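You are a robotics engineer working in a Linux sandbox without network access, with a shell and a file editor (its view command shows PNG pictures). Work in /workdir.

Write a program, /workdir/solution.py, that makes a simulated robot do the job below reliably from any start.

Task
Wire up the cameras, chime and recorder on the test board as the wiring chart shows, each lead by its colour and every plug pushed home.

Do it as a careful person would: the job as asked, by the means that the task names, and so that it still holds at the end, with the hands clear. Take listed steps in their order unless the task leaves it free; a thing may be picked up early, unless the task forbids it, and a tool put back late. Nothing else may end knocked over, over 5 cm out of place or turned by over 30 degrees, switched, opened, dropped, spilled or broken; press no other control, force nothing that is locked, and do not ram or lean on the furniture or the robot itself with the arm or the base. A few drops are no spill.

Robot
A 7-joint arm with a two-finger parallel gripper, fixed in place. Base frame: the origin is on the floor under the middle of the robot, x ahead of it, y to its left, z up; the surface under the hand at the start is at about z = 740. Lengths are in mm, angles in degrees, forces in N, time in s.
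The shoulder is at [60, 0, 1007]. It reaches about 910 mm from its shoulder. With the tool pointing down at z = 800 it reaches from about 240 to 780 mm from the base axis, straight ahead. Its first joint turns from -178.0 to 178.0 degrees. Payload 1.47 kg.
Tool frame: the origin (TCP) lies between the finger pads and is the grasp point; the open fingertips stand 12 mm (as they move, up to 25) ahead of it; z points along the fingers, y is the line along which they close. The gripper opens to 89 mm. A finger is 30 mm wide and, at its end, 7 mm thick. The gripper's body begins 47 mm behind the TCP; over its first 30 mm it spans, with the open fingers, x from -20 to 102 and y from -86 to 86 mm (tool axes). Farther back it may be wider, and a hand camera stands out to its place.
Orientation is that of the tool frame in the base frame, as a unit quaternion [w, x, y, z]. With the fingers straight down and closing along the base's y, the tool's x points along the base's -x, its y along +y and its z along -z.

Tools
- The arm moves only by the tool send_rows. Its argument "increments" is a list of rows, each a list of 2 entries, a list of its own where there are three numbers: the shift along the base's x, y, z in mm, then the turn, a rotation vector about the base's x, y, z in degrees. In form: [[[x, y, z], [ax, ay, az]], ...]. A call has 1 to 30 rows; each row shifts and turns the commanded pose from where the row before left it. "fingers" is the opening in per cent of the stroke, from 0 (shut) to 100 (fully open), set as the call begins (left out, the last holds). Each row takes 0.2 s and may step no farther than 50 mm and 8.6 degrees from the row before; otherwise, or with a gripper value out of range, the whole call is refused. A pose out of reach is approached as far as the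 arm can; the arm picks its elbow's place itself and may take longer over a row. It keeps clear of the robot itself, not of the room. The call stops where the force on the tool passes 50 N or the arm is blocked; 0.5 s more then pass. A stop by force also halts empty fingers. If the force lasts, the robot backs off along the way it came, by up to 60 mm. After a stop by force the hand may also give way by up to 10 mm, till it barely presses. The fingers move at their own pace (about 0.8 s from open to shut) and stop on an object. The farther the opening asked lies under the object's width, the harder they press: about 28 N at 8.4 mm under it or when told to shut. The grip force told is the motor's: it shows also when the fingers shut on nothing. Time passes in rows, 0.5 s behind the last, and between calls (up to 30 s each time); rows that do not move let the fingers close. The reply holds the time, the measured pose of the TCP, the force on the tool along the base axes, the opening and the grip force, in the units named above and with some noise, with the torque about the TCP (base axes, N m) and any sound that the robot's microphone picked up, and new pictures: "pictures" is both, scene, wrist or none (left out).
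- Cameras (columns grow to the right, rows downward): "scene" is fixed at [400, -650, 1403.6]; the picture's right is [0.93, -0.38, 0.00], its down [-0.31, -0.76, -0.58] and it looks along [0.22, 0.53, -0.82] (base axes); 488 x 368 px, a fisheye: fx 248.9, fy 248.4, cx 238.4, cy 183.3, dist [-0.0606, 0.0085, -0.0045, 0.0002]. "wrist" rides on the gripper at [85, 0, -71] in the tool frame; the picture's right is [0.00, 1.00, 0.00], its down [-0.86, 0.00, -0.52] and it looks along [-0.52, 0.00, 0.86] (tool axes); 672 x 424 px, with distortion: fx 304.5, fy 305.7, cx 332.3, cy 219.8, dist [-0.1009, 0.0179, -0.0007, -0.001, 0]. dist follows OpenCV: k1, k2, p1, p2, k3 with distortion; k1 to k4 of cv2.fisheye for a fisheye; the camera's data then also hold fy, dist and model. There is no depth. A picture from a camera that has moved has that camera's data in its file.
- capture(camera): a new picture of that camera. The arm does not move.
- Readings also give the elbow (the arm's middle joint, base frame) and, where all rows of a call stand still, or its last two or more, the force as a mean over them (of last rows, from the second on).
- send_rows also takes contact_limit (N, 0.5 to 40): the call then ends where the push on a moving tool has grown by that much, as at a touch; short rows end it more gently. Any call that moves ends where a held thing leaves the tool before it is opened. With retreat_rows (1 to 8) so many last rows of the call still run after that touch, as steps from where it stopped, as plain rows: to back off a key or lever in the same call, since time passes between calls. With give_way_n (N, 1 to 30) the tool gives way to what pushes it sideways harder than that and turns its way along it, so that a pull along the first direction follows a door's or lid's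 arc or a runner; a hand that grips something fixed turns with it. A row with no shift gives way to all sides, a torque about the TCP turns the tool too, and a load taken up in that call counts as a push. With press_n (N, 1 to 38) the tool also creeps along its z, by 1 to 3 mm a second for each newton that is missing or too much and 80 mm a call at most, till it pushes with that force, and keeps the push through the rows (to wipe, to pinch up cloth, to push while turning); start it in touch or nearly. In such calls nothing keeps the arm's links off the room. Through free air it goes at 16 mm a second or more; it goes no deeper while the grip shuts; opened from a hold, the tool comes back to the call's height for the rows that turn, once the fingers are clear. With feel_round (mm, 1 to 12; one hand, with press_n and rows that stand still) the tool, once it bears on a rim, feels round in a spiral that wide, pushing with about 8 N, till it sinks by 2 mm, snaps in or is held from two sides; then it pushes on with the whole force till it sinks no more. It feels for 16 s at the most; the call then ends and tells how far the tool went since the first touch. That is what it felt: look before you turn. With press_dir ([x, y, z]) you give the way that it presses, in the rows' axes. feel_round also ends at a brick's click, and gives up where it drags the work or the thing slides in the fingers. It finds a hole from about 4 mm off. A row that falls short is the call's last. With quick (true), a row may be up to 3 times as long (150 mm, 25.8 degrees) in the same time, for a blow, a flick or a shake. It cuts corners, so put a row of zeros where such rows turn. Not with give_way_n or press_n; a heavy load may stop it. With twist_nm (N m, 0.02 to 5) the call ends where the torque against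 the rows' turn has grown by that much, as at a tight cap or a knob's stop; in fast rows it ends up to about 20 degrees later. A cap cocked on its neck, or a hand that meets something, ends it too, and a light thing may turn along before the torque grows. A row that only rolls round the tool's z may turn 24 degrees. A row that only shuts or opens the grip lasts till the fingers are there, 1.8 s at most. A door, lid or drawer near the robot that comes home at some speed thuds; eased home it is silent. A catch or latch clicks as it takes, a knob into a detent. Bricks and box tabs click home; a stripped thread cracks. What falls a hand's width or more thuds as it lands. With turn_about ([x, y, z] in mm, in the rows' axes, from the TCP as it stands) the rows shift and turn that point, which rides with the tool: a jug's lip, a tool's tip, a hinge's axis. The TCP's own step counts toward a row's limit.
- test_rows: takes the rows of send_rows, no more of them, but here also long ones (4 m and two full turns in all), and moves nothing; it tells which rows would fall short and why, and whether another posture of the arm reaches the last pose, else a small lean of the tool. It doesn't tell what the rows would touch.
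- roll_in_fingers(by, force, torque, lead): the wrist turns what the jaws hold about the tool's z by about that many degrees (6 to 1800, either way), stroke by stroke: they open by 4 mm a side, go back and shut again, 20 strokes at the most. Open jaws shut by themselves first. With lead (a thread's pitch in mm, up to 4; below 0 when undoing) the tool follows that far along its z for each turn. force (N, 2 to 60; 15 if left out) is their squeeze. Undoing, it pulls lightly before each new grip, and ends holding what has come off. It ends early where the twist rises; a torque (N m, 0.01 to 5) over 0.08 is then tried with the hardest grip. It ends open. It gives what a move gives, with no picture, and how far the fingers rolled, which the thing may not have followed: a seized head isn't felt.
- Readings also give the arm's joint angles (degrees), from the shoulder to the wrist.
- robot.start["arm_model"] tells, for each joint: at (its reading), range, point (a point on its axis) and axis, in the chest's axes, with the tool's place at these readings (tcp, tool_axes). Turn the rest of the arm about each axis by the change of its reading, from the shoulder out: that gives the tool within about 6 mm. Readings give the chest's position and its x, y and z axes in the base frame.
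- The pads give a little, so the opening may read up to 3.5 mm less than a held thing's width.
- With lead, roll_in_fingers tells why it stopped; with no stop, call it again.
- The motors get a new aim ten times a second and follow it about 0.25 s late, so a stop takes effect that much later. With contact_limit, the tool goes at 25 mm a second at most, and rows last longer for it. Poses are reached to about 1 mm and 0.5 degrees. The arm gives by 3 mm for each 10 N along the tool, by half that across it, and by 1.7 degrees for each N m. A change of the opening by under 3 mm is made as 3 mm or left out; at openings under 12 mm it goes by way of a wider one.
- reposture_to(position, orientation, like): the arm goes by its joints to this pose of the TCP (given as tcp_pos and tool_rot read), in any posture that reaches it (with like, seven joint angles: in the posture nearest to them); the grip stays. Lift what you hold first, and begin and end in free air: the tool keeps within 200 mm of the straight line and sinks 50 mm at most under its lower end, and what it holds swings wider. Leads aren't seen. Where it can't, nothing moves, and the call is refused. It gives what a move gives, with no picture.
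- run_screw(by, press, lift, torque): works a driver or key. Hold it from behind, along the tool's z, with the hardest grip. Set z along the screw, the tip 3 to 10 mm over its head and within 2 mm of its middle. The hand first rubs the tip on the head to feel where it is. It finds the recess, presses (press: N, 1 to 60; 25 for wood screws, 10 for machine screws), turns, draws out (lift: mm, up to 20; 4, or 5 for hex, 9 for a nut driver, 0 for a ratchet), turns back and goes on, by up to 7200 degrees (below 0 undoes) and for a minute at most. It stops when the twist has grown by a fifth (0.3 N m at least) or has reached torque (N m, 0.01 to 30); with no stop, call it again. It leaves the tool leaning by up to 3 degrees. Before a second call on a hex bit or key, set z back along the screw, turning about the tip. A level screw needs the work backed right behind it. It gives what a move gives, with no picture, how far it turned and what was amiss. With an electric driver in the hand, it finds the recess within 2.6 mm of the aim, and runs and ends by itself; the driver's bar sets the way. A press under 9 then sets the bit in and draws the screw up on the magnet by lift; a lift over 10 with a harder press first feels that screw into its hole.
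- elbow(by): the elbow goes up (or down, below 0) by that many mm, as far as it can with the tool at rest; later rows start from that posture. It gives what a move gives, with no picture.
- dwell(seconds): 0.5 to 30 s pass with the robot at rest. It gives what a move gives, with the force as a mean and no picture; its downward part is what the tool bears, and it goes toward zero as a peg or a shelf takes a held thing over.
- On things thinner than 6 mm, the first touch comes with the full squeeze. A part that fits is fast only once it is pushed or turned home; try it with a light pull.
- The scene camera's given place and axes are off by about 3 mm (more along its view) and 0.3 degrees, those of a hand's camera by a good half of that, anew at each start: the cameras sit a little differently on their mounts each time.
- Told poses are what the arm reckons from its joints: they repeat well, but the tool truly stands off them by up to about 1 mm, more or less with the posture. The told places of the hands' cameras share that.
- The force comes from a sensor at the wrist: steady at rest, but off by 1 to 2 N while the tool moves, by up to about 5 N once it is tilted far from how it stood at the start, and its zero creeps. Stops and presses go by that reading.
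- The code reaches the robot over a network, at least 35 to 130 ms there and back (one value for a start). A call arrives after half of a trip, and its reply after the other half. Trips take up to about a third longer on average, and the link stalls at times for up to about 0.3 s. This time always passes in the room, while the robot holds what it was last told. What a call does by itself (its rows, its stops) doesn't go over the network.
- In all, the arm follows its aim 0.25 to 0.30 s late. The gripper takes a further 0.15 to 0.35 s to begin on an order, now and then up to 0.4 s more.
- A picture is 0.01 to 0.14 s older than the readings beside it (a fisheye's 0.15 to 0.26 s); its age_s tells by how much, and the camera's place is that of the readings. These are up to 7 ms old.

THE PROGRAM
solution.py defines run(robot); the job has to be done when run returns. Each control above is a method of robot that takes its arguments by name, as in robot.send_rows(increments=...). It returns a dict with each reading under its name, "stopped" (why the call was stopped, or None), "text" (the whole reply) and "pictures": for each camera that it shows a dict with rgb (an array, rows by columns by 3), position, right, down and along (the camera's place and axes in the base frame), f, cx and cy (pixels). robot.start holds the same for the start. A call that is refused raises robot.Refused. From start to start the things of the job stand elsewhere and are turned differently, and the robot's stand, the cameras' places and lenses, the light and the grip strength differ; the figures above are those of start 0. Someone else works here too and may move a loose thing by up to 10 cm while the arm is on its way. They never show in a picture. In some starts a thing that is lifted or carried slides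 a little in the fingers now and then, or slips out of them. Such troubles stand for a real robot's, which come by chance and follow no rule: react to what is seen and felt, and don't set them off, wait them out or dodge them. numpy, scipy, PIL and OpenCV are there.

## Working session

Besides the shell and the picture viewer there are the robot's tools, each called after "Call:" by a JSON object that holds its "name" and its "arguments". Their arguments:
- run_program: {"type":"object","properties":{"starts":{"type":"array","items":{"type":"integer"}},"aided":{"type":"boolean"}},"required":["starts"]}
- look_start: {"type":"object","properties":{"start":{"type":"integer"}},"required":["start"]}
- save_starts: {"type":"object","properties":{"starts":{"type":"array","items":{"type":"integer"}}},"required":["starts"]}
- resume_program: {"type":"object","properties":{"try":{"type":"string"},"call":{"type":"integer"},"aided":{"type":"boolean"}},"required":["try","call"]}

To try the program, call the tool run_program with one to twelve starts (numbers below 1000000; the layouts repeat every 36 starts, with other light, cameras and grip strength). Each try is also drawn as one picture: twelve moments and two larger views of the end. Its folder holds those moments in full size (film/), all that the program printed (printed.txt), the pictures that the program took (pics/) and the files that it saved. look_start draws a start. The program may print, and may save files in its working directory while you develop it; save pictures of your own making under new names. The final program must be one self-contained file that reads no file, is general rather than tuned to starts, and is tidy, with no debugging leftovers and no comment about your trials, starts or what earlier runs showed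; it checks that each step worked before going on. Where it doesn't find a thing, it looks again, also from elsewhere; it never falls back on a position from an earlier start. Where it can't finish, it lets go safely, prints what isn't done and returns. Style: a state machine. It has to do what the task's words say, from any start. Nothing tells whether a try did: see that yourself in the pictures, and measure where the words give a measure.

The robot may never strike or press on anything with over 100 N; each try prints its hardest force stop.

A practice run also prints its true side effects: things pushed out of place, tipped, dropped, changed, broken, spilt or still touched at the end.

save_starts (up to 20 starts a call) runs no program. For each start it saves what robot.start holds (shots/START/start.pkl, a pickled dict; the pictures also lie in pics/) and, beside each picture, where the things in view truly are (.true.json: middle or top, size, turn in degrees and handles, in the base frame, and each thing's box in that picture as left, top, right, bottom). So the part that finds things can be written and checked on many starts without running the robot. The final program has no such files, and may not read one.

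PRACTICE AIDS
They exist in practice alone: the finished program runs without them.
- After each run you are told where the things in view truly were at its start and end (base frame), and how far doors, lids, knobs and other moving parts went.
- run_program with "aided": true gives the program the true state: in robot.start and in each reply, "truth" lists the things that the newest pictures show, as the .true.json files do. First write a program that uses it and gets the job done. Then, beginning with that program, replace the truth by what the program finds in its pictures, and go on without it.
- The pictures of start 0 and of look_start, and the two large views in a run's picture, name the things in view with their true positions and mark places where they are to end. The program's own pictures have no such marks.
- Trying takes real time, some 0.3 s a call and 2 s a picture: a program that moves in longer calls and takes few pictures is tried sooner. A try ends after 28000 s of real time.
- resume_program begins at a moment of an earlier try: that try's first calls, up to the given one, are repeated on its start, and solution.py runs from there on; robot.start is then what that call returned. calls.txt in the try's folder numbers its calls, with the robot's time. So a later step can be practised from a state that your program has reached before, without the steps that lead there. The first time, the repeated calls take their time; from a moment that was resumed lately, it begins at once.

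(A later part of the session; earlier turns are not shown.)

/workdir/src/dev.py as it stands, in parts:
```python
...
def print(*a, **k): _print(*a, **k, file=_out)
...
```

```bash
cd /workdir && cat src/f_arm.py src/g_aided.py src/dev.py dv.py mk.py build.sh pl.sh sm.sh
```

```text
# ---------------------------------------------------------------- the arm

class Arm:
    """Moves the edge of the fingertips in the board's frame and keeps the last reply.

    Rows add to the commanded pose, and the arm settles a little off that pose each time, so
    moves start from a running estimate of the commanded pose and not from a single reading.
    """

    def __init__(self, robot):
        self.robot, self.reply = robot, robot.start
        self.board = Board([0.0, 0.0, BOARD_Z], 0.0)
        self.heard = ""
        self.aim, self.aim_turn = self.measured()
        self.readings = 1

    def measured(self):
        w, x, y, z = self.reply["tool_rot"]
        return np.array(self.reply["tcp_pos"], float), Rotation.from_quat([x, y, z, w])

    def in_board(self, tcp, turn):
        """The fingertips' place and the angles; the joints tell the heading's whole turn."""
        axes = self.board.axes.T @ turn.as_matrix()
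        heading, roll, pitch = Rotation.from_matrix(axes @ attitude(0, 0)).as_euler("ZXY", degrees=True)
        joints = self.reply["joint angles"]
        wound = joints[0] + joints[2] - joints[4] - joints[6] - self.board.yaw
        return (self.board.from_base(tcp) + FINGERTIP * axes[:, 2],
                np.array([nearest_turn(heading, wound), -pitch, roll]))

    @property
    def tip(self):
        return self.in_board(*self.measured())[0]

    @property
    def angles(self):
        return self.in_board(*self.measured())[1]

    @property
    def width(self):
        return self.reply["gripper_width"]

    def increments(self, rows):
        return [[(self.board.axes @ part).tolist() for part in row] for row in rows]

    def send(self, rows, look=False, **options):
        """Run rows of (shift, turn); tells whether they ran to their end."""
        for key in ("press_dir", "turn_about"):
            if key in options:
                options[key] = (self.board.axes @ options[key]).tolist()
        if look:
            options["pictures"] = "wrist"
        increments = self.increments(rows)
        self.reply = self.robot.send_rows(increments=increments, **options)
        self.heard = self.reply["text"].partition("heard")[2].split("\n")[0]
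        for shift, turn in increments:
            self.aim = self.aim + shift
            self.aim_turn = Rotation.from_rotvec(turn, degrees=True) * self.aim_turn
        tcp, turn = self.measured()
        astray = self.reply["stopped"] or "press_n" in options or np.linalg.norm(tcp - self.aim) > 4.0
        self.readings = 1 if astray else min(self.readings + 1, 8)
        self.aim = self.aim + (tcp - self.aim) / self.readings
        self.aim_turn = Rotation.from_rotvec((turn * self.aim_turn.inv()).as_rotvec() / self.readings) * self.aim_turn
        return not self.reply["stopped"]

    def path(self, stops, step):
        """Rows that lead through the stops, each a place of the fingertips and its angles."""
        tip, angles = self.in_board(self.aim, self.aim_turn)
        rows, axes = [], attitude(*angles)
        tcp = tip - FINGERTIP * axes[:, 2]
        for goal, goal_angles in stops:
            shift = np.asarray(goal, float) - tip
            turn = np.append(goal_angles, 0.0)[:3] - angles
            count = 1 + int(max(np.linalg.norm(shift) / step, np.linalg.norm(turn) / 7.5))
            for _ in range(count):
                tip, angles = tip + shift / count, angles + turn / count
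                new_axes = attitude(*angles)
                new_tcp = tip - FINGERTIP * new_axes[:, 2]
                rows.append((new_tcp - tcp, Rotation.from_matrix(new_axes @ axes.T).as_rotvec(degrees=True)))
                tcp, axes = new_tcp, new_axes
        return rows

    def move(self, *stops, step=40.0, look=False, **options):
        rows = self.path(stops, step) + [STILL] * look
        while len(rows) > 30:
            if not self.send(rows[:30], **options):
                return False
            rows = rows[30:]
        return self.send(rows, look=look, **options)

    def slide(self, shift, step, **options):
        """A straight move without a turn."""
        count = int(np.ceil(np.linalg.norm(shift) / step))
        return self.send([(np.asarray(shift, float) / count, np.zeros(3))] * count, **options)

    def fingers(self, opening, look=False):
        self.send([STILL] * 2, fingers=opening, look=look)

    def reaches(self, *stops):
        return "would fall short" not in self.robot.test_rows(increments=self.increments(self.path(stops, 1e3)[:30]))["text"]

    def view(self):
        """The picture of the last reply, or a new one."""
        pictures = self.reply.get("pictures") or {}
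        if "wrist" not in pictures:
            pictures = self.robot.capture(camera="wrist")["pictures"]
        view = View(pictures["wrist"])
        view.correct(self.board.mount)
        return view


def under_camera(spot, heading, tilt, height):
    """The stop that has the fingertips at this height and the camera right over the spot."""
    tip = np.append(np.asarray(spot)[:2] - (attitude(heading, tilt) @ CAMERA)[:2], height)
    return tip, (heading, tilt)


class Job:
    def __init__(self, robot):
        self.robot=robot;self.arm=Arm(robot)
    def run(self):
        import os
        start=int(os.getcwd().split('start')[-1]) if 'start' in os.getcwd() else 0
        V={16:0,10:0,20:0,32:1,4:1,1:1,38:2,7:2,3:2}.get(start,start%3);print('VARIANT',V,os.getcwd())
        arm=self.arm
        middle,_,_=find_recorder(arm.view())
        az=np.degrees(np.arctan2(middle[1],middle[0]))
        arm.move(under_camera(middle-120*way(az),az,31,370),look=True,fingers=0)
        board=find_board(arm.view());print('board',board.origin,board.yaw);arm.board=board
        arm.move(([0,-130,260],(180,28,-38)),look=True)
        arm.move(([40,-150,135],(180,15)),look=True,fingers=32)
        board.sightings+=board.sight(arm.view(),12);print([n[1] for n in board.sightings]);board.adjust();print('board',board.origin,board.yaw)
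        s,c=np.sin(np.radians(12)),np.cos(np.radians(12))
        A=(90,12)
        for u,f in ((-50,28),(233,28),(-205,30)):
            arm.move(([u,-40,70],A),([u,-40,13],A))
            arm.slide([0,0,-20],2.5,contact_limit=3)
            board.felt.append(board.to_base(arm.tip-[0,0,15*s]))
            arm.move(([u,-25,18],A))
            arm.slide([0,64,0],4,contact_limit=f);v=arm.tip[1]+14;print('face',v)
            arm.move((arm.tip+[0,-25,0],A),(arm.tip+[0,-35,50],A))
            if u==-50: board.origin=board.to_base([0,v,0])
        arm.move(under_camera([0,-70],90,31,330),look=True)
        felt=board.felt
        board=find_board(arm.view());print('board',board.origin,board.yaw);arm.board=board;board.felt=felt;board.origin[2]=np.mean(felt,0)[2]
        for u,h in ((-205,0),(35,0),(245,0),(235,180),(20,180),(-225,180)):
            arm.move(([u,-120,70],(h,12)),look=True)
            new=board.sight(arm.view(),10);print([n[1] for n in new]);board.sightings+=new
        m=board.adjust();print('BA',board.origin,board.yaw,board.mount,np.sort(m)[[len(m)//2,-2,-1]])
        print(board.from_base(felt)[:,2])
        for name,u0,v0,si in (('red usb',-82,-115,4),('red round',-82,-155,5),('black usb',-331,-75,3),('black small',-331,-115,0),('white usb',-331,-155,2),('white small',-331,-195,1),
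            ('yellow',165,-155,8),('yellow',165,-195,7),('blue',165,-75,9),('blue',220,-115,6))[::1]:
          for attempt in range(3):
            self.devname=(name,si);kind=SOCKETS[si].kind;print('=====',name,SOCKETS[si].name)
            tilt=[5,5,3,3,3,3,3,3,12,12][si]
            while tilt<22 and not arm.reaches(([SOCKETS[si].u,-3,38],(90,tilt))): tilt+=2
            print('tilt',tilt)
            s,c=np.sin(np.radians(tilt)),np.cos(np.radians(tilt))
            def truth():
                C=[(board.from_base(t['centre']),t) for t in arm.reply['truth'] if name in t['name'] and 'plug' in t['name']]
                C=[cc for cc in C if cc[0][2]<20]
                if not C: return None,None
                q,t=min(C,key=lambda cc:np.linalg.norm(cc[0][:2]-[u0,v0]));print('truth',q,t.get('yaw'),t.get('tilt'))
                return q,(t['yaw']+90-board.yaw-90)%180+90
            def held():
                for t in arm.reply['truth']:
                    if name in t['name'] and 'plug' in t['name']:
                        q=board.from_base(t['centre'])
                        if np.linalg.norm(q-arm.tip)<30: print('hand',(attitude(arm.angles[0],0).T@(q-arm.tip)).round(1),round((t['yaw']+90-board.yaw-arm.angles[0]+90)%180-90),t.get('tilt'))
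            spot,head=np.array([u0,v0,0.]),180
            for k in range(3):
                arm.move(under_camera(spot,head,12,60),look=True,fingers=32)
                board.sightings+=board.sight(arm.view(),3)
                q,h=truth()
                if q is None:
                    arm.move(under_camera(np.array([u0/2,-130,0]),180,20,350),look=True);q,h=truth()
                    if q is None: return
                done=np.linalg.norm((q-spot)[:2])<15
                spot,head=q,h
                if done: break
            m=board.adjust();print('BA',board.origin,board.yaw,board.mount,board.offsets[si],np.sort(m)[[len(m)//2,-2,-1]])
            d=way(head);A=(head,tilt);L=kind.nose+kind.body+kind.boot
            back=2.5+15*c
            F=q+d*(L/2-kind.nose-back);F[2]=15*s+board.floor(F[0])
            arm.move((F+[0,0,35],A),(F+[0,0,18],A),look=True);truth()
            arm.move((F+[0,0,6],A))
            arm.slide([0,0,-10],2,contact_limit=3);rise=arm.tip[2]-F[2]
            print('touch above floor',rise)
            if rise<1.5: rise=0
            arm.fingers(0,look=True);held()
            G=board.socket(si)+[0,-back,0];G[2]=board.floor(G[0])+15*s+SOCKET_Z-kind.height/2+rise
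            w=arm.width
            arm.move((arm.tip+[0,0,45],A),step=15,look=True);held()
            A=(90,tilt)
            arm.move(([G[0],-100,G[2]+10],A),step=25,look=True);held()
            if arm.width<w-3:
                print('LOST');arm.move((arm.tip+[0,-30,60],A),look=True,fingers=32);continue
            def rep(tag):
                print('res',tag,'sh',round(G[1]-arm.tip[1],1),'SNAP' if 'snap' in arm.heard else '','off',(arm.tip-G)[[0,2]].round(1),'dt',round(arm.angles[1]-tilt,1));return 'snap' in arm.heard
            def pre(): arm.move((G+[0,-kind.nose-12,0],A),(G+[0,-kind.nose-3,0],A),step=15)
            def feel(): arm.send([STILL]*3,press_n=22,press_dir=np.array([0,1.,0]),feel_round=3,turn_about=25*attitude(*A)[:,2]+[0,back+kind.nose,0]);return rep('feel')
            pre();ok=False
            if V==0:
                arm.slide([0,30,0],3,contact_limit=22);ok=rep('plain')
            if V==2:
                arm.slide([0,12,0],3,contact_limit=5);rep('enter')
                arm.send([(np.array([0,3,.5]),np.array([.25,0,0]))]*8,contact_limit=22);ok=rep('comp')
            for k in range(2):
                if ok: break
                if V!=1 or k: pre()
                ok=feel()
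            arm.fingers(30)
            arm.move((arm.tip+[0,-5,40],A),under_camera(np.array([G[0],-25,0]),90,12,75),look=True)
            break
        arm.move(under_camera(np.array([0,-90,0]),90,31,300),look=True)


# ======== DEV ========
import pickle, sys
np.set_printoptions(precision=2, suppress=True, linewidth=200)
_out = open('dev.txt', 'w', buffering=1); _print = print
def print(*a, **k): _print(*a, **k, file=_out)
class Spy:
    def __init__(s, robot):
        s.rb, s.start, s.Refused, s.log, s.n, s.job = robot, robot.start, robot.Refused, [], 0, None
        s.note('start', robot.start, {})
    def note(s, name, r, kw):
        f = sys._getframe(2); tag = []
        while f and f.f_code.co_name != 'run':
            if f.f_code.co_name not in ('send', 'move', 'slide', 'call', 'fingers', 'view'): tag.append(f'{f.f_code.co_name}:{f.f_lineno}')
            f = f.f_back
        e = {k: v for k, v in r.items() if k not in ('pictures', 'arm_model')}
        e.update(n=s.n, call=name, tag=tag, kw={k: v for k, v in kw.items() if k != 'increments'}, pic=list((r.get('pictures') or {})))
        if s.job is not None and getattr(s.job, 'arm', None):
            b = s.job.arm.board; e['board'] = (b.origin.copy(), b.yaw, b.mount.copy(), b.offsets.copy())
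            e['lead'] = getattr(s.job, 'devname', None)
            if 'tcp_pos' in r:
                w, x, y, z = r['tool_rot']; R = b.axes.T @ Rotation.from_quat([x, y, z, w]).as_matrix()
                h, ro, p = Rotation.from_matrix(R @ np.diag([1., -1, -1])).as_euler('ZXY', degrees=True)
                extra = [l.replace('the force on the tool changed by as much as was asked','LIM').replace('stopped in ','')[:110] for l in r['text'].split('\n') if l and not l.startswith(('time', 'tcp_pos', 'tool_rot', 'wrist_', 'gripper_w', 'grip_f', 'joint', 'elbow', 'chest', 'mean', 'pictur'))]
                print(f"#{s.n} t{r['time']:.0f} {tag[0] if tag else ''} F{np.round(b.from_base(r['tcp_pos']) + 25 * R[:, 2], 1).tolist()} A{np.round([h % 360, -p, ro], 1).tolist()} w{r['gripper_width']} f{np.round(b.axes.T @ r['wrist_force']).astype(int).tolist()} j{np.round(r['joint angles'][3:]).astype(int).tolist()}{' PIC' if e['pic'] else ''}", *extra)
        s.log.append(e); s.n += 1
        if e['pic']: s.dump()
    def dump(s): pickle.dump(s.log, open('log.pkl', 'wb'))
    def __getattr__(s, name):
        def call(**kw):
            r = getattr(s.rb, name)(**kw); s.note(name, r, kw); return r
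        return call
def run(robot):
    spy = Spy(robot); job = Job(spy); spy.job = job
    try: job.run()
    finally: spy.dump()
import pickle,json,glob,os,time,sys
def load(*parts):
    return ''.join(open(f'/workdir/src/{p}.py').read() for p in parts)
exec(load(*[p for p in ('a_head','b_view','c_board','d_chart','e_plugs') if os.path.exists(f'/workdir/src/{p}.py')]))
np.set_printoptions(precision=2,suppress=True,linewidth=200)
def pic(f):
    d=json.load(open(f[:-4]+'.json'));d['rgb']=cv2.imread(f)[...,::-1];return d
def entries(run):
    """(log entry, View) for each picture of a run"""
    log=pickle.load(open(f'/workdir/runs/{run}/log.pkl','rb'));fs=sorted(glob.glob(f'/workdir/runs/{run}/pics/*wrist.png'),key=lambda f:int(os.path.basename(f).split('_')[0]))
    es=[e for e in log if 'wrist' in e['pic']]
    if len(es)!=len(fs): print('mismatch',len(es),len(fs))
    for e,f in zip(es,fs): e['file']=f
    return es,log
def board_of(e):
    o,y,m,off=e['board'];b=Board(o,y);b.mount=m.copy();b.offsets=off.copy();return b
def view_of(e,b=None):
    v=View(pic(e['file']))
    if b is not None: v.correct(b.mount)
    return v
def tool_of(e,b):
    w,x,y,z=e['tool_rot'];R=b.axes.T@Rotation.from_quat([x,y,z,w]).as_matrix()
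    return b.from_base(e['tcp_pos'])+25*R[:,2],R
import sys,cv2,numpy as np
# usage: mk.py out cols scale files...
out,cols,sc=sys.argv[1],int(sys.argv[2]),float(sys.argv[3])
ims=[]
for f in sys.argv[4:]:
    crop=None
    if '@' in f: f,c=f.split('@'); crop=list(map(int,c.split(',')))
    im=cv2.imread(f)
    if crop: im=im[crop[1]:crop[3],crop[0]:crop[2]]
    im=cv2.resize(im,None,fx=sc,fy=sc,interpolation=cv2.INTER_CUBIC if sc>1 else cv2.INTER_AREA)
    cv2.putText(im,f.split('/')[-1][:-4][:14],(3,14),0,0.5,(0,255,0),1)
    ims.append(im)
h=max(i.shape[0] for i in ims);w=max(i.shape[1] for i in ims)
ims=[cv2.copyMakeBorder(i,0,h-i.shape[0],0,w-i.shape[1],0) for i in ims]
while len(ims)%cols: ims.append(ims[0]*0)
cv2.imwrite(out,np.vstack([np.hstack(ims[i:i+cols]) for i in range(0,len(ims),cols)]))
cd /workdir; cat "$@" > solution.py; python -c "import ast;ast.parse(open('solution.py').read())"
# usage: pl.sh rundir from_pattern nlines
grep -m1 -A$3 -E "$2" runs/$1/dev.txt | cut -c1-200 | sed -E 's/stopped in row ([0-9]+): the force on the tool chan.*/LIM\1/; s/ +/ /g'
for d in /workdir/runs/$1_*; do echo "######## $(basename $d) $(grep VARIANT $d/dev.txt | cut -c1-10)"; grep -E "^(=====|res|touch|LOST|tilt|face)" $d/dev.txt | sed -E 's/touch above floor (.{4}).*/T\1/; s/face (.{4}).*/face\1/; s/ +/ /g; s/res //; s/recorder|charger|camera//' | tr '\n' '|' | sed 's/=====/\n/g'; echo; grep BA $d/dev.txt | sed -n '$p'; done
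```

View /workdir/start0/pics/000_scene.png

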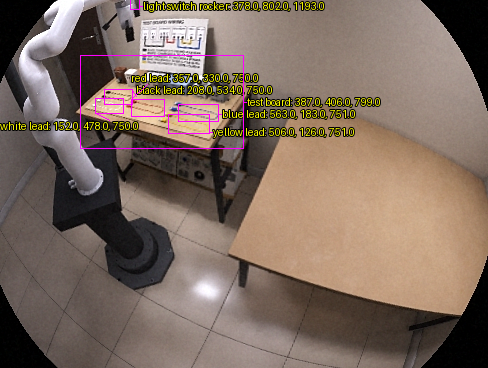

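```bash
cd /workdir && sh sm.sh 013; ls runs/013_start1 runs/013_start1/pics | head -80
```

```text
######## 013_start1 VARIANT 1 
face14.7|face6.74|face1.71|
 red usb  C|tilt 3|T0.27|feel sh -1.5 SNAP off [-0.1 0.5] dt -1.6|
 red round  DC|tilt 3|T0.07|feel sh -0.8 SNAP off [ 0.1 -0.4] dt -1.1|
 black usb  B|tilt 3|T0.09|feel sh 1.1 SNAP off [-0. 1.2] dt -1.8|
 black small peephole |tilt 5|T0.13|feel sh -0.5 SNAP off [-0. 0.6] dt -1.6|
 white usb  A|tilt 3|T0.09|feel sh 0.5 SNAP off [0. 0.9] dt -1.7|
 white small chime|tilt 5|T0.04|feel sh -0.4 SNAP off [-0. 0.5] dt -1.3|
 yellow turret |tilt 12|T0.13|feel sh -0.2 SNAP off [0.2 0.5] dt -1.7|
 yellow  CAM B|tilt 3|T0.13|feel sh 0.1 SNAP off [0.1 0.6] dt -1.1|
 blue bullet |tilt 12|T0.20|feel sh -1.4 SNAP off [0.1 0.2] dt -1.3|
 blue  CAM A|tilt 3|T3.41|feel sh 0.4 off [-0.1 -1.4] dt -1.9|feel sh -1.0 SNAP off [ 1.2 -1.7] dt 1.1|
BA [470.83 497.69 747.73] -44.98670724441537 [-0.94 -1.    1.32  0.04 -0.03 -0.27] [0.05 0.02 0.03] [0.2  0.51 0.53]
######## 013_start10 VARIANT 0 

######## 013_start16 VARIANT 0 
face16.0|face13.1|face0.61|
 red usb  C|tilt 3|T1.20|plain sh -0.4 SNAP off [0.6 0.4] dt -0.4|
 red round  DC|tilt 3|T1.40|plain sh -2.0 SNAP off [ 0.9 -0.9] dt -0.7|
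 black usb  B|tilt 3|T1.01|plain sh -2.2 SNAP off [0.8 1. ] dt -0.7|
 black small peephole |tilt 17|T1.66|plain sh 4.0 off [-0.3 -2.8] dt -1.1|feel sh 3.4 off [13.9 -5.5] dt 0.3|feel sh 3.2 off [10.1 2.7] dt 0.3|
 white usb  A|tilt 3|T1.20|plain sh -0.7 SNAP off [0.5 0.3] dt -0.6|
 white small chime|tilt 5|T1.56|plain sh 4.5 off [-0. -0.5] dt -0.7|feel sh -1.6 SNAP off [ 1. -0.2] dt -1.3|
 yellow turret |tilt 12|T1.57|plain sh -0.8 SNAP off [ 0.6 -0.9] dt -0.5|
 yellow  CAM B|tilt 3|T1.71|plain sh -0.3 SNAP off [ 0.4 -0.7] dt -0.7|
 blue bullet |tilt 12|T2.20|plain sh -2.9 SNAP off [ 1.2 -1.2] dt -0.8|
 blue  CAM A|tilt 3|T5.11|plain sh 3.1 off [ 0.4 -2.7] dt -1.3|feel sh 3.4 off [ 0.3 -2.5] dt -1.5|feel sh 3.7 off [ 0.4 -3.1] dt -1.4|
BA [498.01 539.96 745.57] -45.03407362795895 [ 0.4   2.46 -0.41 -0.01 -0.25 -0.08] [-0.21  0.01  0.07] [0.32 0.79 1.3 ]
######## 013_start20 VARIANT 0 
face10.8|face8.97|face0.81|
 red usb  C|tilt 3|T0.18|plain sh -0.7 SNAP off [0.6 0.1] dt -0.5|
 red round  DC|tilt 3|T0.07|plain sh -1.7 SNAP off [ 0.4 -0.7] dt -0.6|
 black usb  B|tilt 3|T-0.1|plain sh -0.6 SNAP off [0.5 0.3] dt -0.3|
 black small peephole |tilt 5|T0.04|plain sh 6.8 off [-0.3 -0.2] dt -0.8|feel sh 0.3 SNAP off [ 0.1 -0.2] dt -0.9|
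 white usb  A|tilt 3|T-0.4|plain sh 0.4 SNAP off [ 0.4 -0.1] dt -0.6|
 white small chime|tilt 5|T-0.0|plain sh 0.1 SNAP off [0.2 0.3] dt -0.7|
 yellow turret |tilt 12|T0.08|plain sh 0.1 SNAP off [0.2 0. ] dt 0.0|
 yellow  CAM B|tilt 3|T0.01|plain sh -0.2 SNAP off [ 0.6 -0.1] dt -0.4|
 blue bullet |tilt 12|T0.49|plain sh -1.4 SNAP off [0.6 0.6] dt -0.5|
 blue  CAM A|tilt 3|T3.60|plain sh 3.7 off [ 0.5 -1.9] dt -0.8|feel sh 4.1 off [ 0.6 -2.4] dt -0.8|feel sh 2.7 off [-0.1 -1.4] dt -2.1|
BA [499.75 328.03 748.1 ] -44.99389703765602 [-0.26  0.67 -4.07  0.05  0.23  0.06] [-0.02  0.02  0.03] [0.14 0.41 0.73]
######## 013_start3 VARIANT 2 
face6.52|face3.71|face0.59|
 red usb  C|tilt 3|T-0.2|enter sh 5.4 off [-0.1 0.2] dt 0.2|comp sh -0.9 SNAP off [-0.1 0. ] dt -0.3|
 red round  DC|tilt 3|T-0.1|enter sh 7.5 off [-0.2 0.4] dt -0.0|comp sh -2.6 SNAP off [-0.4 -0.7] dt -0.0|
 black usb  B|tilt 3|T-0.1|enter sh 6.4 off [-0.5 -0. ] dt 0.0|comp sh 0.2 SNAP off [-0.4 -0.3] dt 0.6|
 black small peephole |tilt 5|T0.13|enter sh 7.3 off [-0.4 0.5] dt -0.3|comp sh -0.7 SNAP off [-0.7 0.2] dt 0.7|
 white usb  A|tilt 3|T-0.1|enter sh 8.7 off [-0.2 -0.1] dt 0.1|comp sh -0.9 SNAP off [-0.9 0.3] dt -0.0|
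 white small chime|tilt 5|T-0.0|enter sh 7.0 off [-0.3 -0.1] dt -0.0|comp sh 0.1 SNAP off [-0.7 -0.1] dt -0.4|
 yellow turret |tilt 12|T-0.4|enter sh 6.8 off [-0.1 -0.3] dt 0.2|comp sh -1.1 SNAP off [-0.1 -0.3] dt 0.7|
 yellow  CAM B|tilt 3|T-0.4|enter sh 9.4 off [-0.2 -0.1] dt -0.1|comp sh -0.6 SNAP off [-0.2 0. ] dt -0.3|
 blue bullet |tilt 12|T-0.0|enter sh 8.8 off [ 0.1 -0.4] dt -0.4|comp sh 1.5 off [ 0.1 -0.8] dt 0.7|feel sh 1.6 off [-1. -0.3] dt 2.2|feel sh -2.9 SNAP off [-0.7 1.1] dt -1.5|
 blue  CAM A|tilt 3|T3.13|enter sh 9.8 off [-0.2 -1.7] dt -0.0|comp sh 3.3 off [-0.8 -2. ] dt -0.8|feel sh 2.7 off [-1. -1.7] dt -0.8|feel sh 2.4 off [-0.8 -1.4] dt -0.8|
BA [544.33 424.58 748.88] -45.06868164033372 [ 1.52 -0.33 -2.16 -0.07  0.03 -0.02] [ 0.01 -0.06 -0.09] [0.17 0.52 0.53]
######## 013_start32 VARIANT 1 
face7.42|face0.25|face-0.1|
 red usb  C|tilt 3|T-0.1|feel sh -0.6 SNAP off [0.1 0.7] dt -1.7|
 red round  DC|tilt 3|T-0.1|feel sh 0.5 SNAP off [0.3 0.4] dt -1.4|
 black usb  B|tilt 3|T0.29|feel sh 2.3 SNAP off [0.3 1.3] dt -1.8|
 black small peephole |tilt 13|T0.22|feel sh -2.0 off [ 1.6 14.8] dt -2.3|feel sh -2.9 off [ 0.7 -7.1] dt -0.8|
 white usb  A|tilt 3|T0.30|feel sh -0.2 SNAP off [0.5 0.7] dt -1.6|
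 white small chime|tilt 5|T0.03|feel sh 0.6 SNAP off [0.1 0.5] dt -1.4|
 yellow turret |tilt 12|T-0.0|feel sh -5.5 SNAP off [1.2 0.4] dt -1.2|
 yellow  CAM B|tilt 3|T-0.1|feel sh -3.1 SNAP off [0.7 0.7] dt -1.1|
 blue bullet |tilt 12|T-0.0|feel sh -6.8 SNAP off [1.3 0.4] dt -1.5|
 blue  CAM A|tilt 3|T2.90|feel sh -4.0 SNAP off [0.9 0.9] dt -1.7|
BA [423.53 542.21 748.88] -45.62862357945804 [ 0.96  1.54 -1.88 -0.07 -0.07 -0.37] [ 0.12 -0.11  0.16] [0.36 0.76 0.82]
######## 013_start38 VARIANT 2 
face8.25|face14.2|face-0.0|
 red usb  C|tilt 3|T-0.1|enter sh 8.2 off [0.3 0.4] dt -0.4|comp sh 0.4 SNAP off [0.3 0.2] dt -0.5|
 red round  DC|tilt 3|T-0.1|enter sh 8.3 off [ 0.3 -0. ] dt 0.1|comp sh -1.5 SNAP off [ 0.4 -0.7] dt 0.1|
 black usb  B|tilt 3|T-0.1|enter sh 7.4 off [ 0.2 -0. ] dt 0.1|comp sh -1.1 SNAP off [ 0.3 -0.1] dt 0.7|
 black small peephole |tilt 13|T-0.2|enter sh 7.2 off [ 0.2 -0.1] dt 0.0|comp sh 5.0 off [-0. -0.3] dt 0.2|feel sh -1.2 SNAP off [0.7 0.9] dt -0.9|
 white usb  A|tilt 3|T-0.2|enter sh 7.0 off [0.6 0.5] dt -0.4|comp sh -0.6 SNAP off [0.3 0.3] dt -0.4|
 white small chime|tilt 5|T-0.3|enter sh 7.4 off [-0.2 -0.2] dt 0.1|comp sh -0.1 SNAP off [ 0.5 -0.1] dt -0.5|
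 yellow turret |tilt 12|T-0.4|enter sh 7.6 off [0.8 0.1] dt 0.1|comp sh -0.9 SNAP off [ 0.7 -0.3] dt 0.6|
 yellow  CAM B|tilt 3|T-0.3|enter sh 10.3 off [0.7 0.2] dt 0.0|comp sh -1.1 SNAP off [ 0.8 -0.1] dt 0.1|
 blue bullet |tilt 12|T-0.3|enter sh 9.4 off [ 0.4 -0.6] dt -0.0|comp sh 2.6 off [ 0.1 -0.6] dt -0.4|feel sh -1.7 SNAP off [-0.1 -0.1] dt -1.8|
 blue  CAM A|tilt 3|T2.60|enter sh 9.9 off [0.1 0.3] dt 0.2|comp sh -1.5 SNAP off [0.1 0.3] dt 0.0|
BA [510.17 529.69 748.65] -44.96215033368861 [-0.85  0.81  2.54 -0.1   0.02 -0.06] [ 0.32  0.07 -0.16] [0.5  1.38 1.5 ]
######## 013_start4 VARIANT 1 
face31.4|face4.65|face4.66|
 red usb  C|tilt 3|T-0.2|feel sh -0.3 SNAP off [0. 0.9] dt -1.8|
 red round  DC|tilt 3|T0.08|feel sh 3.9 off [ 0.3 -0.1] dt -0.8|feel sh -1.1 SNAP off [-0.1 -1.3] dt 0.6|
 black usb  B|tilt 3|T-0.3|feel sh -0.6 SNAP off [-0.1 0.8] dt -1.6|
 black small peephole |tilt 5|T0.04|feel sh -0.9 SNAP off [-0.1 0.4] dt -1.6|
 white usb  A|tilt 3|T-0.1|feel sh -1.0 SNAP off [0.1 0.5] dt -1.4|
 white small chime|tilt 5|T-0.2|feel sh 1.9 off [-0.3 -0.1] dt -0.4|feel sh -1.5 SNAP off [0.1 0.5] dt -1.5|
 yellow turret |tilt 12|T-0.1|feel sh 1.1 SNAP off [-0. 0.2] dt -1.4|
 yellow  CAM B|tilt 3|T-0.1|feel sh 0.3 SNAP off [0.3 0.2] dt -1.1|
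 blue bullet |tilt 20|T-0.2|feel sh 1.0 SNAP off [-0.6 0.3] dt -1.5|
 blue  CAM A|tilt 3|T2.93|feel sh -1.8 SNAP off [-0.5 -0.2] dt -2.1|
BA [611.5  426.95 747.97] -44.95528785939383 [ 1.57 -0.09 -4.6   0.09  0.28  0.11] [ 0.02 -0.05  0.  ] [0.17 0.44 0.52]
######## 013_start7 VARIANT 2 
face22.8|face6.16|face3.62|
 red usb  C|tilt 3|T-0.0|enter sh 8.5 off [0.3 0.3] dt 0.1|comp sh -0.3 SNAP off [0.3 0.3] dt 0.0|
 red round  DC|tilt 3|T0.24|enter sh 8.7 off [0.6 0. ] dt -0.3|comp sh -1.6 SNAP off [ 0.6 -1.1] dt -0.0|
 black usb  B|tilt 3|T-0.0|enter sh 7.5 off [0.4 0.2] dt 0.0|comp sh 0.0 SNAP off [0.8 0.1] dt -0.1|
 black small peephole |tilt 5|T0.15|enter sh 6.0 off [-0.5 -0.2] dt -0.2|comp sh 1.7 SNAP off [ 0.6 -0.5] dt 0.9|
 white usb  A|tilt 3|T0.02|enter sh 9.1 off [-0.4 0. ] dt -0.0|comp sh -1.5 SNAP off [0.7 0.1] dt -0.1|
 white small chime|tilt 5|T-0.1|enter sh 7.4 off [ 0.1 -0.3] dt 0.2|comp sh -0.4 SNAP off [ 0.6 -0.3] dt -0.0|
 yellow turret |tilt 12|T-0.0|enter sh 6.6 off [ 0.4 -0.1] dt 0.2|comp sh -0.8 SNAP off [0.7 0.1] dt 0.2|
 yellow  CAM B|tilt 3|T0.03|enter sh 10.7 off [ 0.2 -0.8] dt 0.1|comp sh -1.1 SNAP off [ 0.7 -0.4] dt 0.6|
 blue bullet |tilt 12|T0.03|enter sh 9.4 off [0. 0.2] dt -0.0|comp sh -2.3 SNAP off [ 0.5 -0.3] dt 1.0|
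 blue  CAM A|tilt 3|T3.24|enter sh 9.5 off [ 1.1 -0. ] dt -0.2|comp sh -1.6 SNAP off [0.5 0.1] dt -0.2|
BA [466.74 361.28 748.03] -44.91175149975659 [-1.06 -0.29  0.14  0.05  0.12 -0.19] [-0.    0.05  0.07] [0.35 0.87 1.66]
runs/013_start1:
calls.txt
dev.txt
film
film.png
log.pkl
pics
printed.txt
solution.py

runs/013_start1/pics:
000_scene.json
000_scene.png
000_wrist.json
000_wrist.png
001_wrist.json
001_wrist.png
002_wrist.json
002_wrist.png
004_wrist.json
004_wrist.png
025_wrist.json
025_wrist.png
026_wrist.json
026_wrist.png
028_wrist.json
028_wrist.png
029_wrist.json
029_wrist.png
030_wrist.json
030_wrist.png
032_wrist.json
032_wrist.png
033_wrist.json
033_wrist.png
035_wrist.json
035_wrist.png
037_wrist.json
037_wrist.png
040_wrist.json
040_wrist.png
042_wrist.json
042_wrist.png
043_wrist.json
043_wrist.png
049_wrist.json
049_wrist.png
051_wrist.json
051_wrist.png
053_wrist.json
053_wrist.png
056_wrist.json
056_wrist.png
058_wrist.json
058_wrist.png
059_wrist.json
059_wrist.png
065_wrist.json
065_wrist.png
067_wrist.json
067_wrist.png
068_wrist.json
068_wrist.png
072_wrist.json
072_wrist.png
073_wrist.json
073_wrist.png
075_wrist.json
075_wrist.png
080_wrist.json
080_wrist.png
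082_wrist.json
082_wrist.png
083_wrist.json
083_wrist.png
085_wrist.json
085_wrist.png
088_wrist.json
088_wrist.png
089_wrist.json
```

```bash
cd /workdir && python mk.py tmp/a.png 3 0.9 runs/013_start1/pics/{000,001,002,025,026,028,029,030,032,033,035,037}_wrist.png
```

```text
(no output)
```

View /workdir/tmp/a.png

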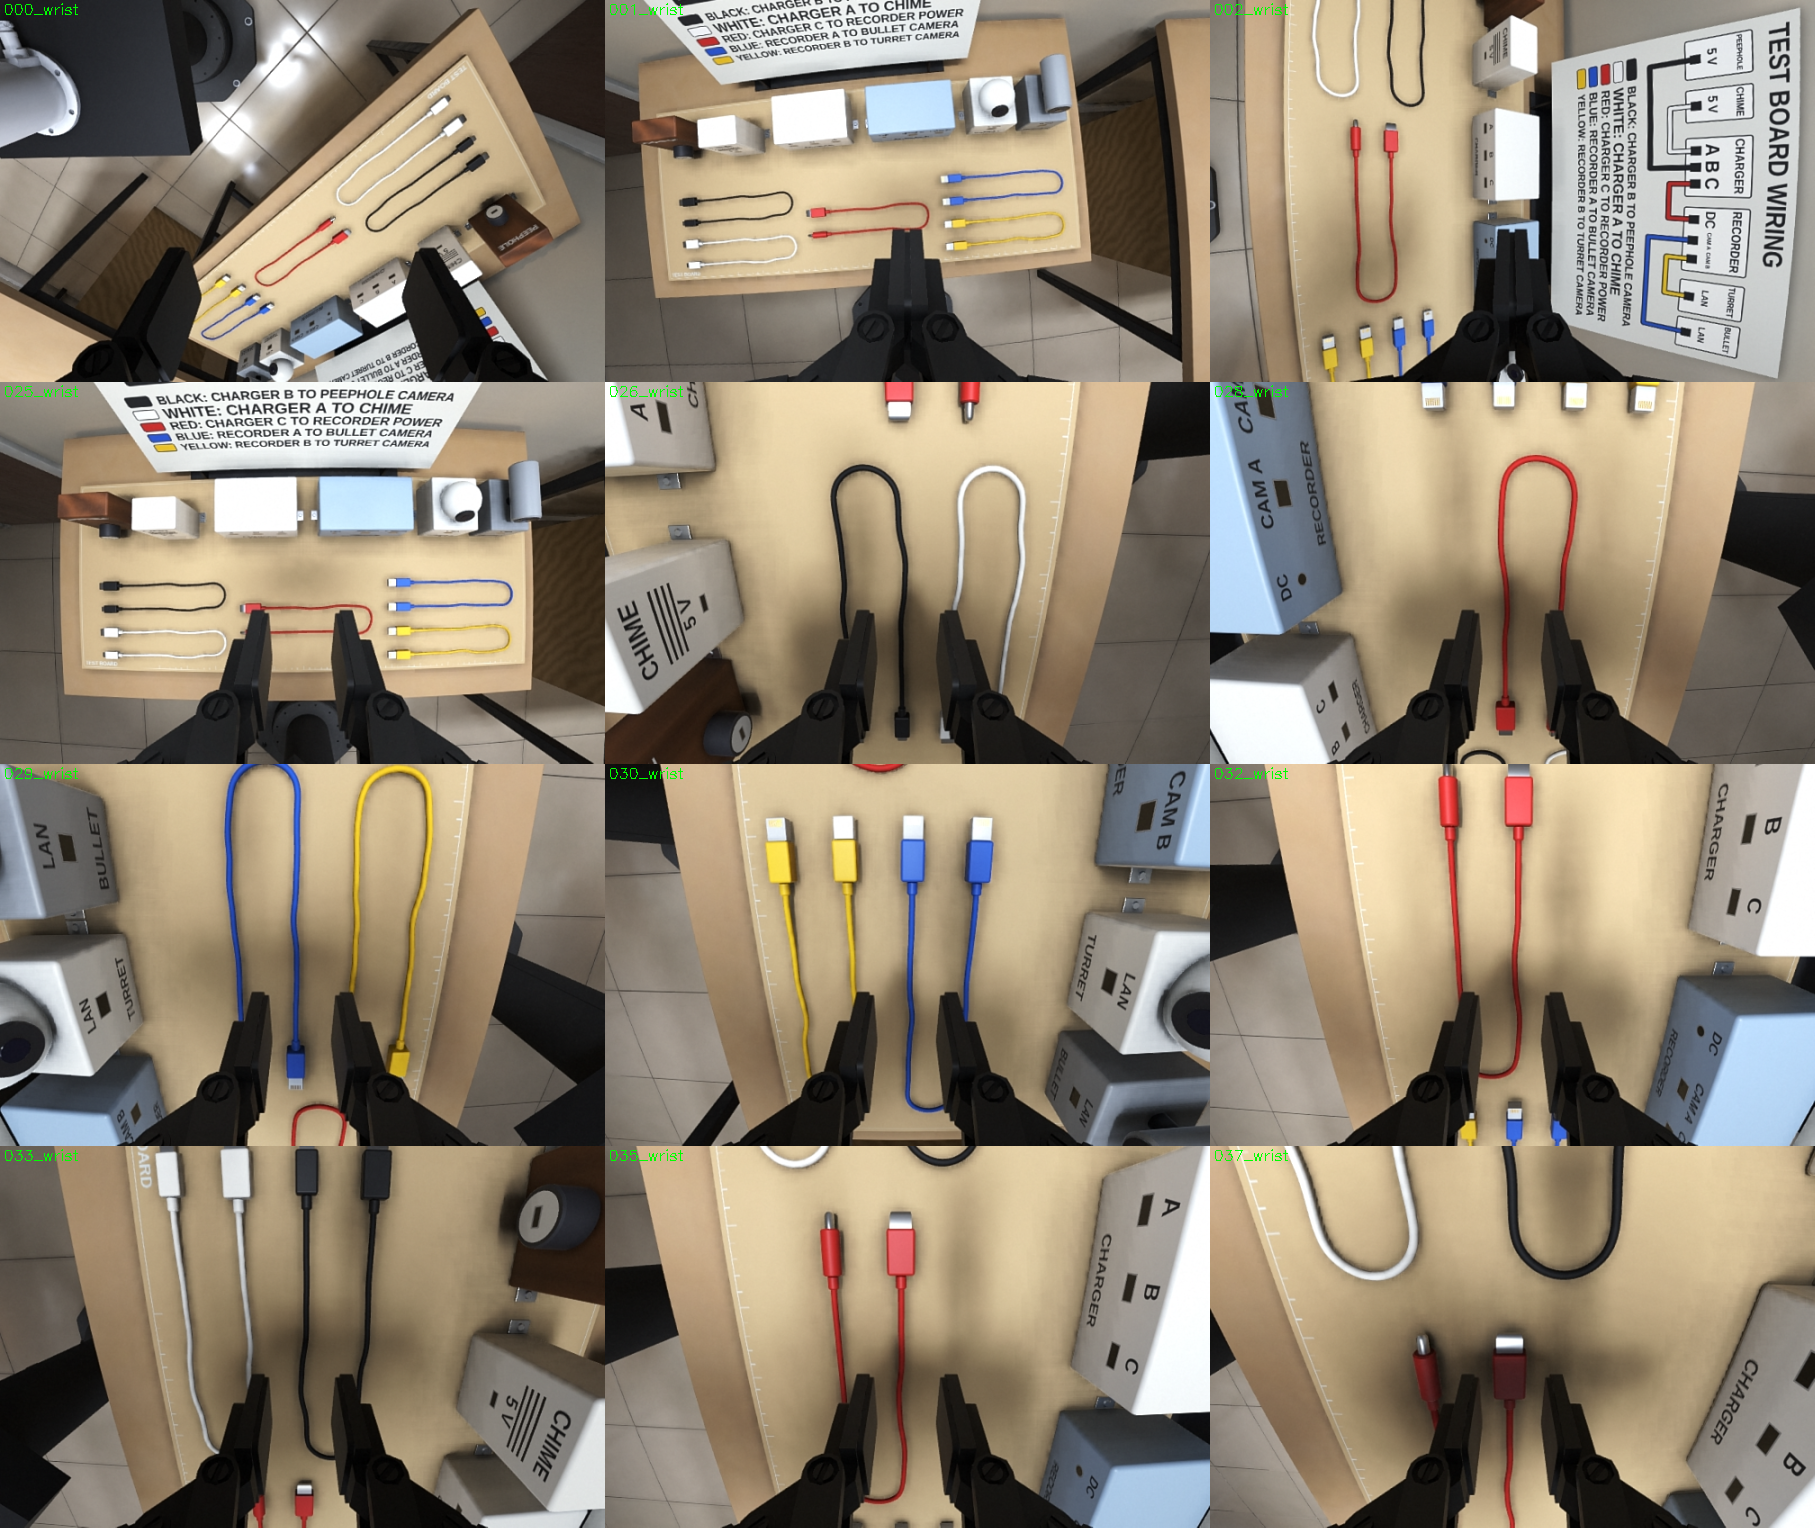

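```bash
cd /workdir && python mk.py tmp/a.png 3 0.9 runs/013_start{1,3,4,7,10,16,20,32,38}/pics/001_wrist.png runs/012_start{13,6}/pics/001_wrist.png runs/010_start2/pics/001_wrist.png
```

```text
(no output)
```

View /workdir/tmp/a.png

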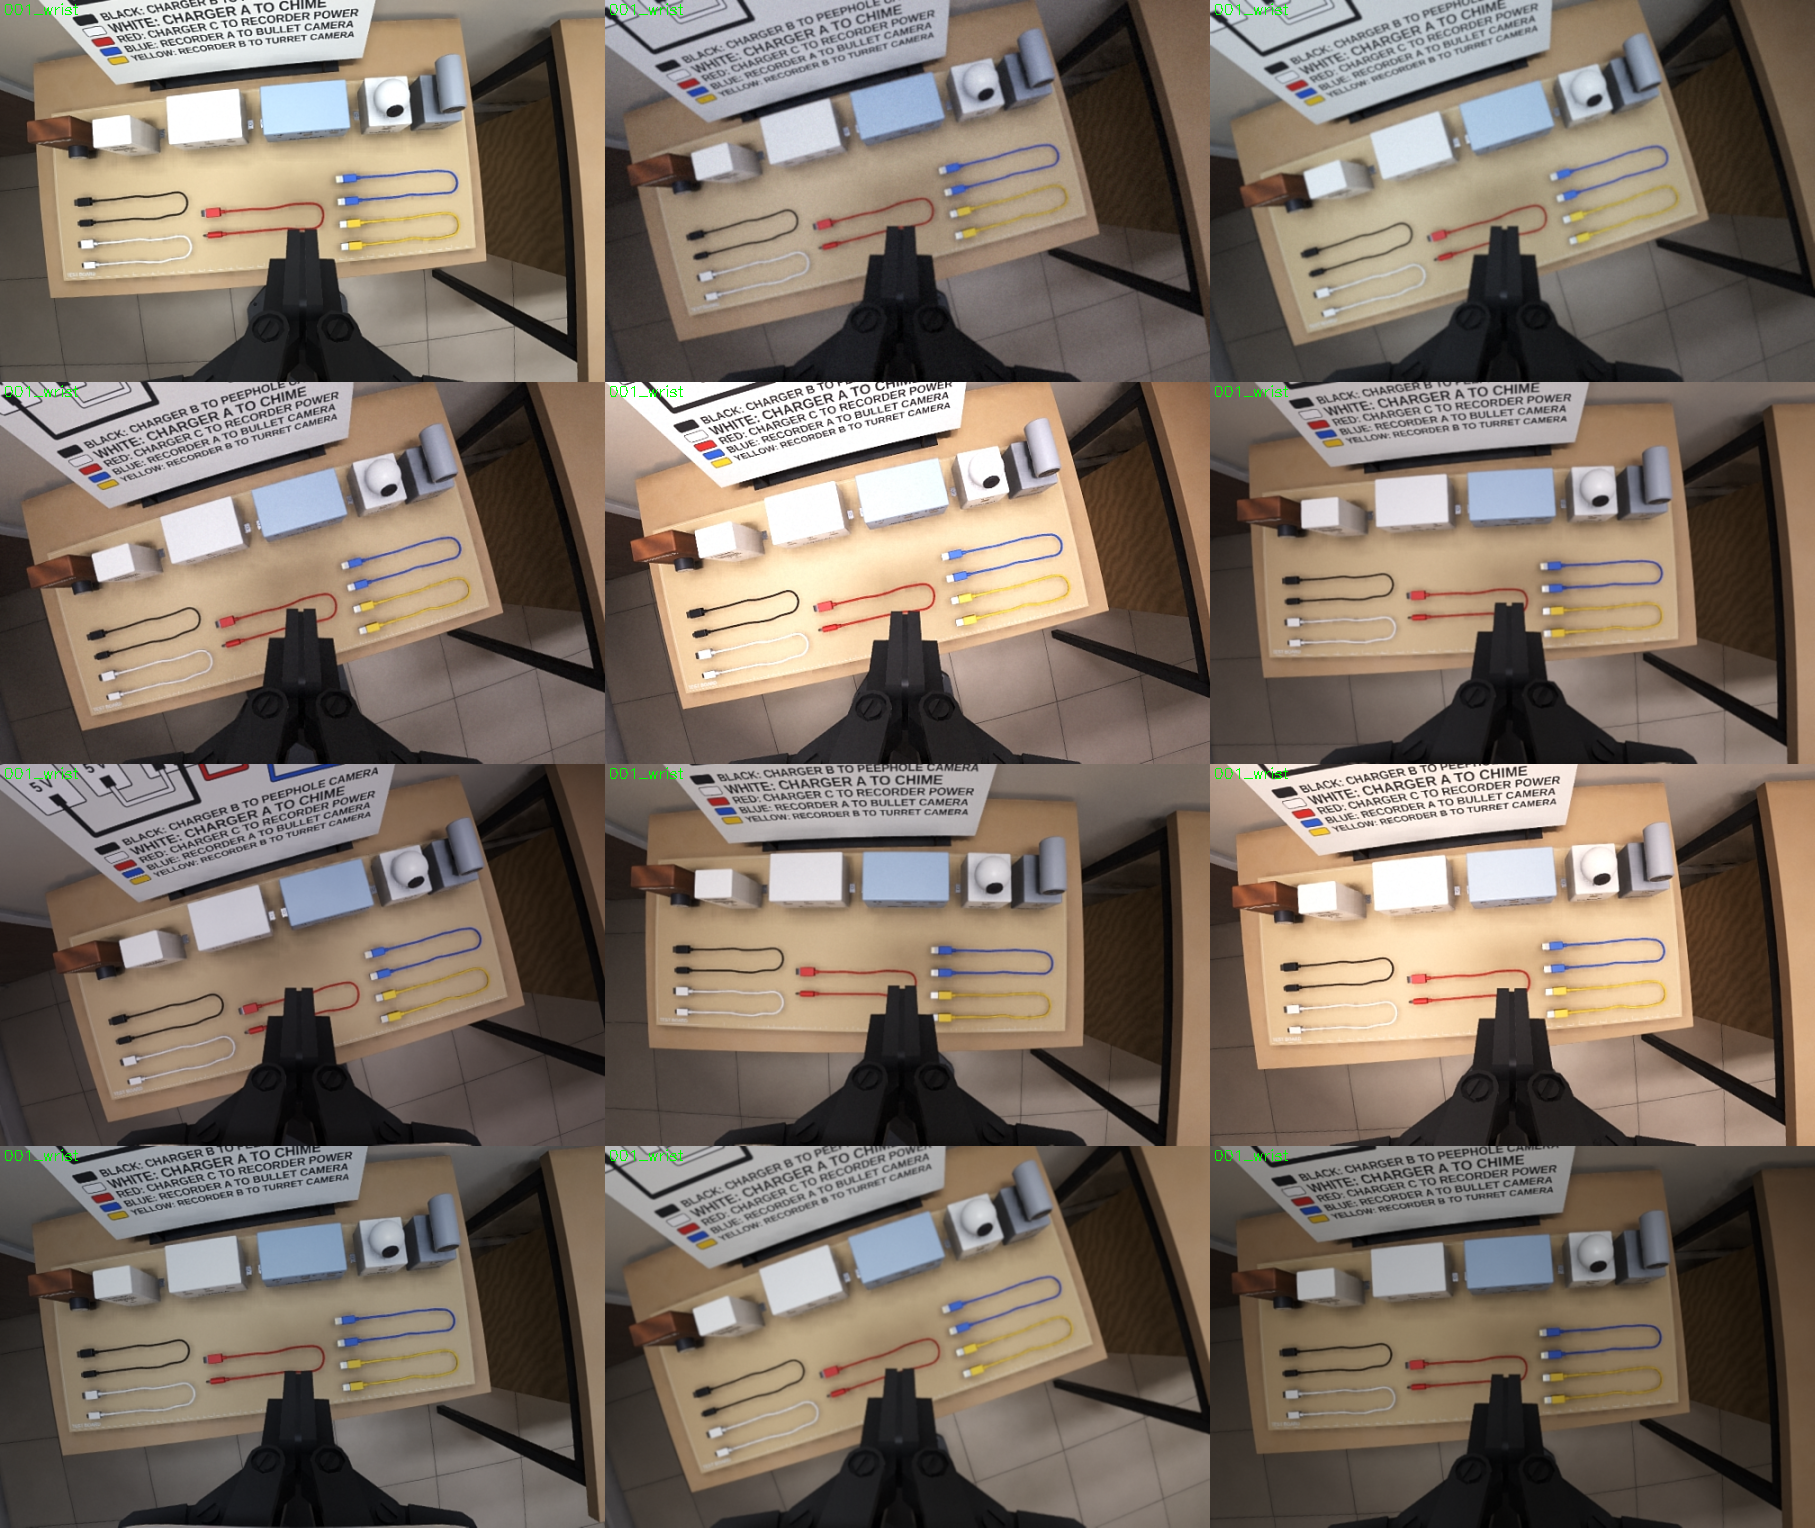

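```bash
cd /workdir && cat > t14.py <<'E'
import re,glob,numpy as np
for d in sorted(glob.glob('runs/013_*')):
    try: t=open(d+'/dev.txt').read()
    except: continue
    out=[]
    for blk in t.split('=====')[1:]:
        H=re.findall(r'hand \[(.*?)\] (\S+) (\S+)',blk)
        P=np.array([[float(x) for x in h[0].split()] for h in H])
        if len(P)>=3:
            dd=P[2]-P[0]
            out.append('%.1f/%.1f/%s'%(dd[0],dd[2],H[2][2]))
        else: out.append('n%d'%len(P))
    print(d[-8:],' '.join(out))
E
python t14.py; sh pl.sh 013_start16 "===== black small" 30
```

```text
3_start1 0.5/0.2/90 -0.1/0.4/90 1.7/1.2/92 0.6/-0.3/90 0.1/1.1/92 0.3/-0.2/90 0.3/-0.2/90 -1.0/0.1/90 -0.1/0.1/90 0.4/-0.4/94
_start10 
_start16 1.2/0.3/90 0.7/-1.3/90 -0.3/0.7/90 1.2/-1.1/90 -0.3/-0.1/91 0.6/-1.1/90 2.1/-0.7/90 1.4/-1.2/90 0.8/-1.0/90 1.8/-0.9/94
_start20 0.3/0.6/90 0.3/0.3/89 1.0/0.5/90 0.7/0.0/89 0.2/0.6/91 0.6/-0.5/90 0.0/-0.1/90 0.3/0.4/90 -0.1/-0.8/90 0.4/0.0/95
3_start3 -1.2/1.1/90 0.1/0.4/90 -0.2/0.4/90 -0.4/0.1/89 -0.1/0.3/90 -0.4/0.1/90 -0.7/0.1/90 -0.3/0.3/90 0.1/0.9/93 -0.5/-0.3/94
_start32 0.6/0.1/90 0.0/-0.8/90 1.3/0.7/92 1.5/-0.3/90 0.0/-0.3/90 1.2/-0.1/90 -0.1/-0.1/91 0.4/0.5/89 0.5/0.4/92 0.0/0.7/90
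_start38 -1.1/0.6/90 0.5/-0.7/90 -0.2/0.9/90 0.0/-0.1/91 -0.4/0.7/90 -0.5/-0.2/91 -0.2/0.0/89 -0.2/-0.2/89 1.0/0.6/92 -0.5/0.3/90
3_start4 0.1/0.2/90 0.4/0.5/91 -0.2/0.6/90 0.4/-0.4/90 0.3/0.6/90 0.0/-0.2/91 0.5/0.0/90 0.4/0.4/89 0.7/-0.2/90 1.1/-0.1/93
3_start7 -0.4/0.2/90 -0.6/-0.5/90 -0.7/0.3/90 -0.9/0.0/91 0.2/0.9/90 -0.2/0.3/90 -0.7/0.5/90 -0.8/0.1/90 -0.7/0.2/90 -0.6/-0.8/90
===== black small peephole camera
tilt 17
#69 t129 F[-267.9, -114.2, 60.2] A[180.1, 12.5, -0.2] w26.6 f[0, 0, 0] j[80, 3, 51, -65] PIC
truth [-270.67 -116.77 6.43] 35.0 90
#70 t131 F[-208.8, -127.3, 60.3] A[170.3, 12.2, 0.4] w26.6 f[0, 0, 0] j[94, 6, 45, -61] PIC
truth [-270.67 -116.77 6.43] 35.0 90
BA [497.96 540. 745.57] -45.032998012617156 [ 0.48 2.43 -0.41 -0.02 -0.27 -0.12] [ 0.81 -0.02 -0.08] [0.26 0.82 1.08]
#71 t132 F[-267.4, -117.8, 22.6] A[170.4, 16.9, 0.1] w26.6 f[0, 0, 0] j[89, 7, 39, -60] PIC
truth [-270.73 -116.8 6.43] 35.0 90
#72 t133 F[-266.1, -116.6, 11.0] A[170.0, 17.0, 0.2] w26.6 f[0, 0, 0] j[89, 9, 38, -62]
#73 t135 F[-266.8, -117.0, 6.1] A[169.9, 17.0, 0.2] w27.4 f[0, 0, 1] j[89, 9, 37, -61] row 5: LIM; the commanded pose now lies on the row's line, as far along as the tool got
touch above floor 1.66937857850235
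#74 t136 F[-266.7, -116.9, 6.3] A[169.8, 17.1, 0.1] w13.3 f[0, 0, 1] j[89, 9, 37, -61] PIC
hand [ 3.4 0.2 -0.1] -1 90
#75 t138 F[-266.9, -117.1, 51.4] A[170.4, 17.2, 0.1] w13.3 f[0, 0, 0] j[89, 8, 42, -61] PIC
hand [3.2 0.4 0. ] 0 90
#76 t141 F[-308.6, -100.2, 50.2] A[90.2, 17.0, -0.4] w13.3 f[0, 0, 0] j[82, 7, 40, 33] PIC
hand [ 4.6 -0.3 -1.2] 0 90
#77 t143 pre:471 F[-308.4, -26.4, 40.0] A[90.1, 17.0, 0.1] w13.3 f[0, 0, 0] j[54, 9, 51, 30]
#78 t145 F[-308.2, -20.9, 37.4] A[90.0, 15.9, -0.4] w13.3 f[0, -1, -2] j[47, 9, 55, 30] row 6: LIM; the commanded pose now lies on the row's line, as far along as the tool got
res plain sh 4.0 off [-0.3 -2.8] dt -1.1
#79 t146 pre:471 F[-307.7, -25.7, 42.6] A[90.0, 17.8, 0.1] w13.3 f[0, 0, 0] j[56, 8, 49, 30]
#80 t156 feel:472 F[-294.1, -20.2, 34.7] A[90.1, 17.3, 0.8] w13.0 f[1, -12, 3] j[57, 8, 48, 29] the tool went since the first touch: [10.8, -10.3, -7.3]
res feel sh 3.4 off [13.9 -5.5] dt 0.3
#81 t157 pre:471 F[-306.4, -21.4, 40.5] A[89.9, 17.9, 0.2] w13.0 f[0, 0, 0] j[54, 7, 50, 31]
#82 t165 feel:472 F[-297.9, -20.0, 42.9] A[90.3, 17.3, 0.2] w13.0 f[-2, -12, 2] j[55, 7, 50, 29] the tool went since the first touch: [6.7, -6.3, 3.2]
res feel sh 3.2 off [10.1 2.7] dt 0.3
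#83 t167 F[-298.3, -20.1, 42.5] A[90.3, 17.2, 0.2] w27.4 f[0, 0, 0] j[55, 7, 50, 30]
#84 t169 F[-301.8, -83.0, 76.0] A[89.7, 12.7, -0.4] w27.4 f[0, 0, 0] j[70, 6, 52, 31] PIC
===== white usb charger A
tilt 3
```

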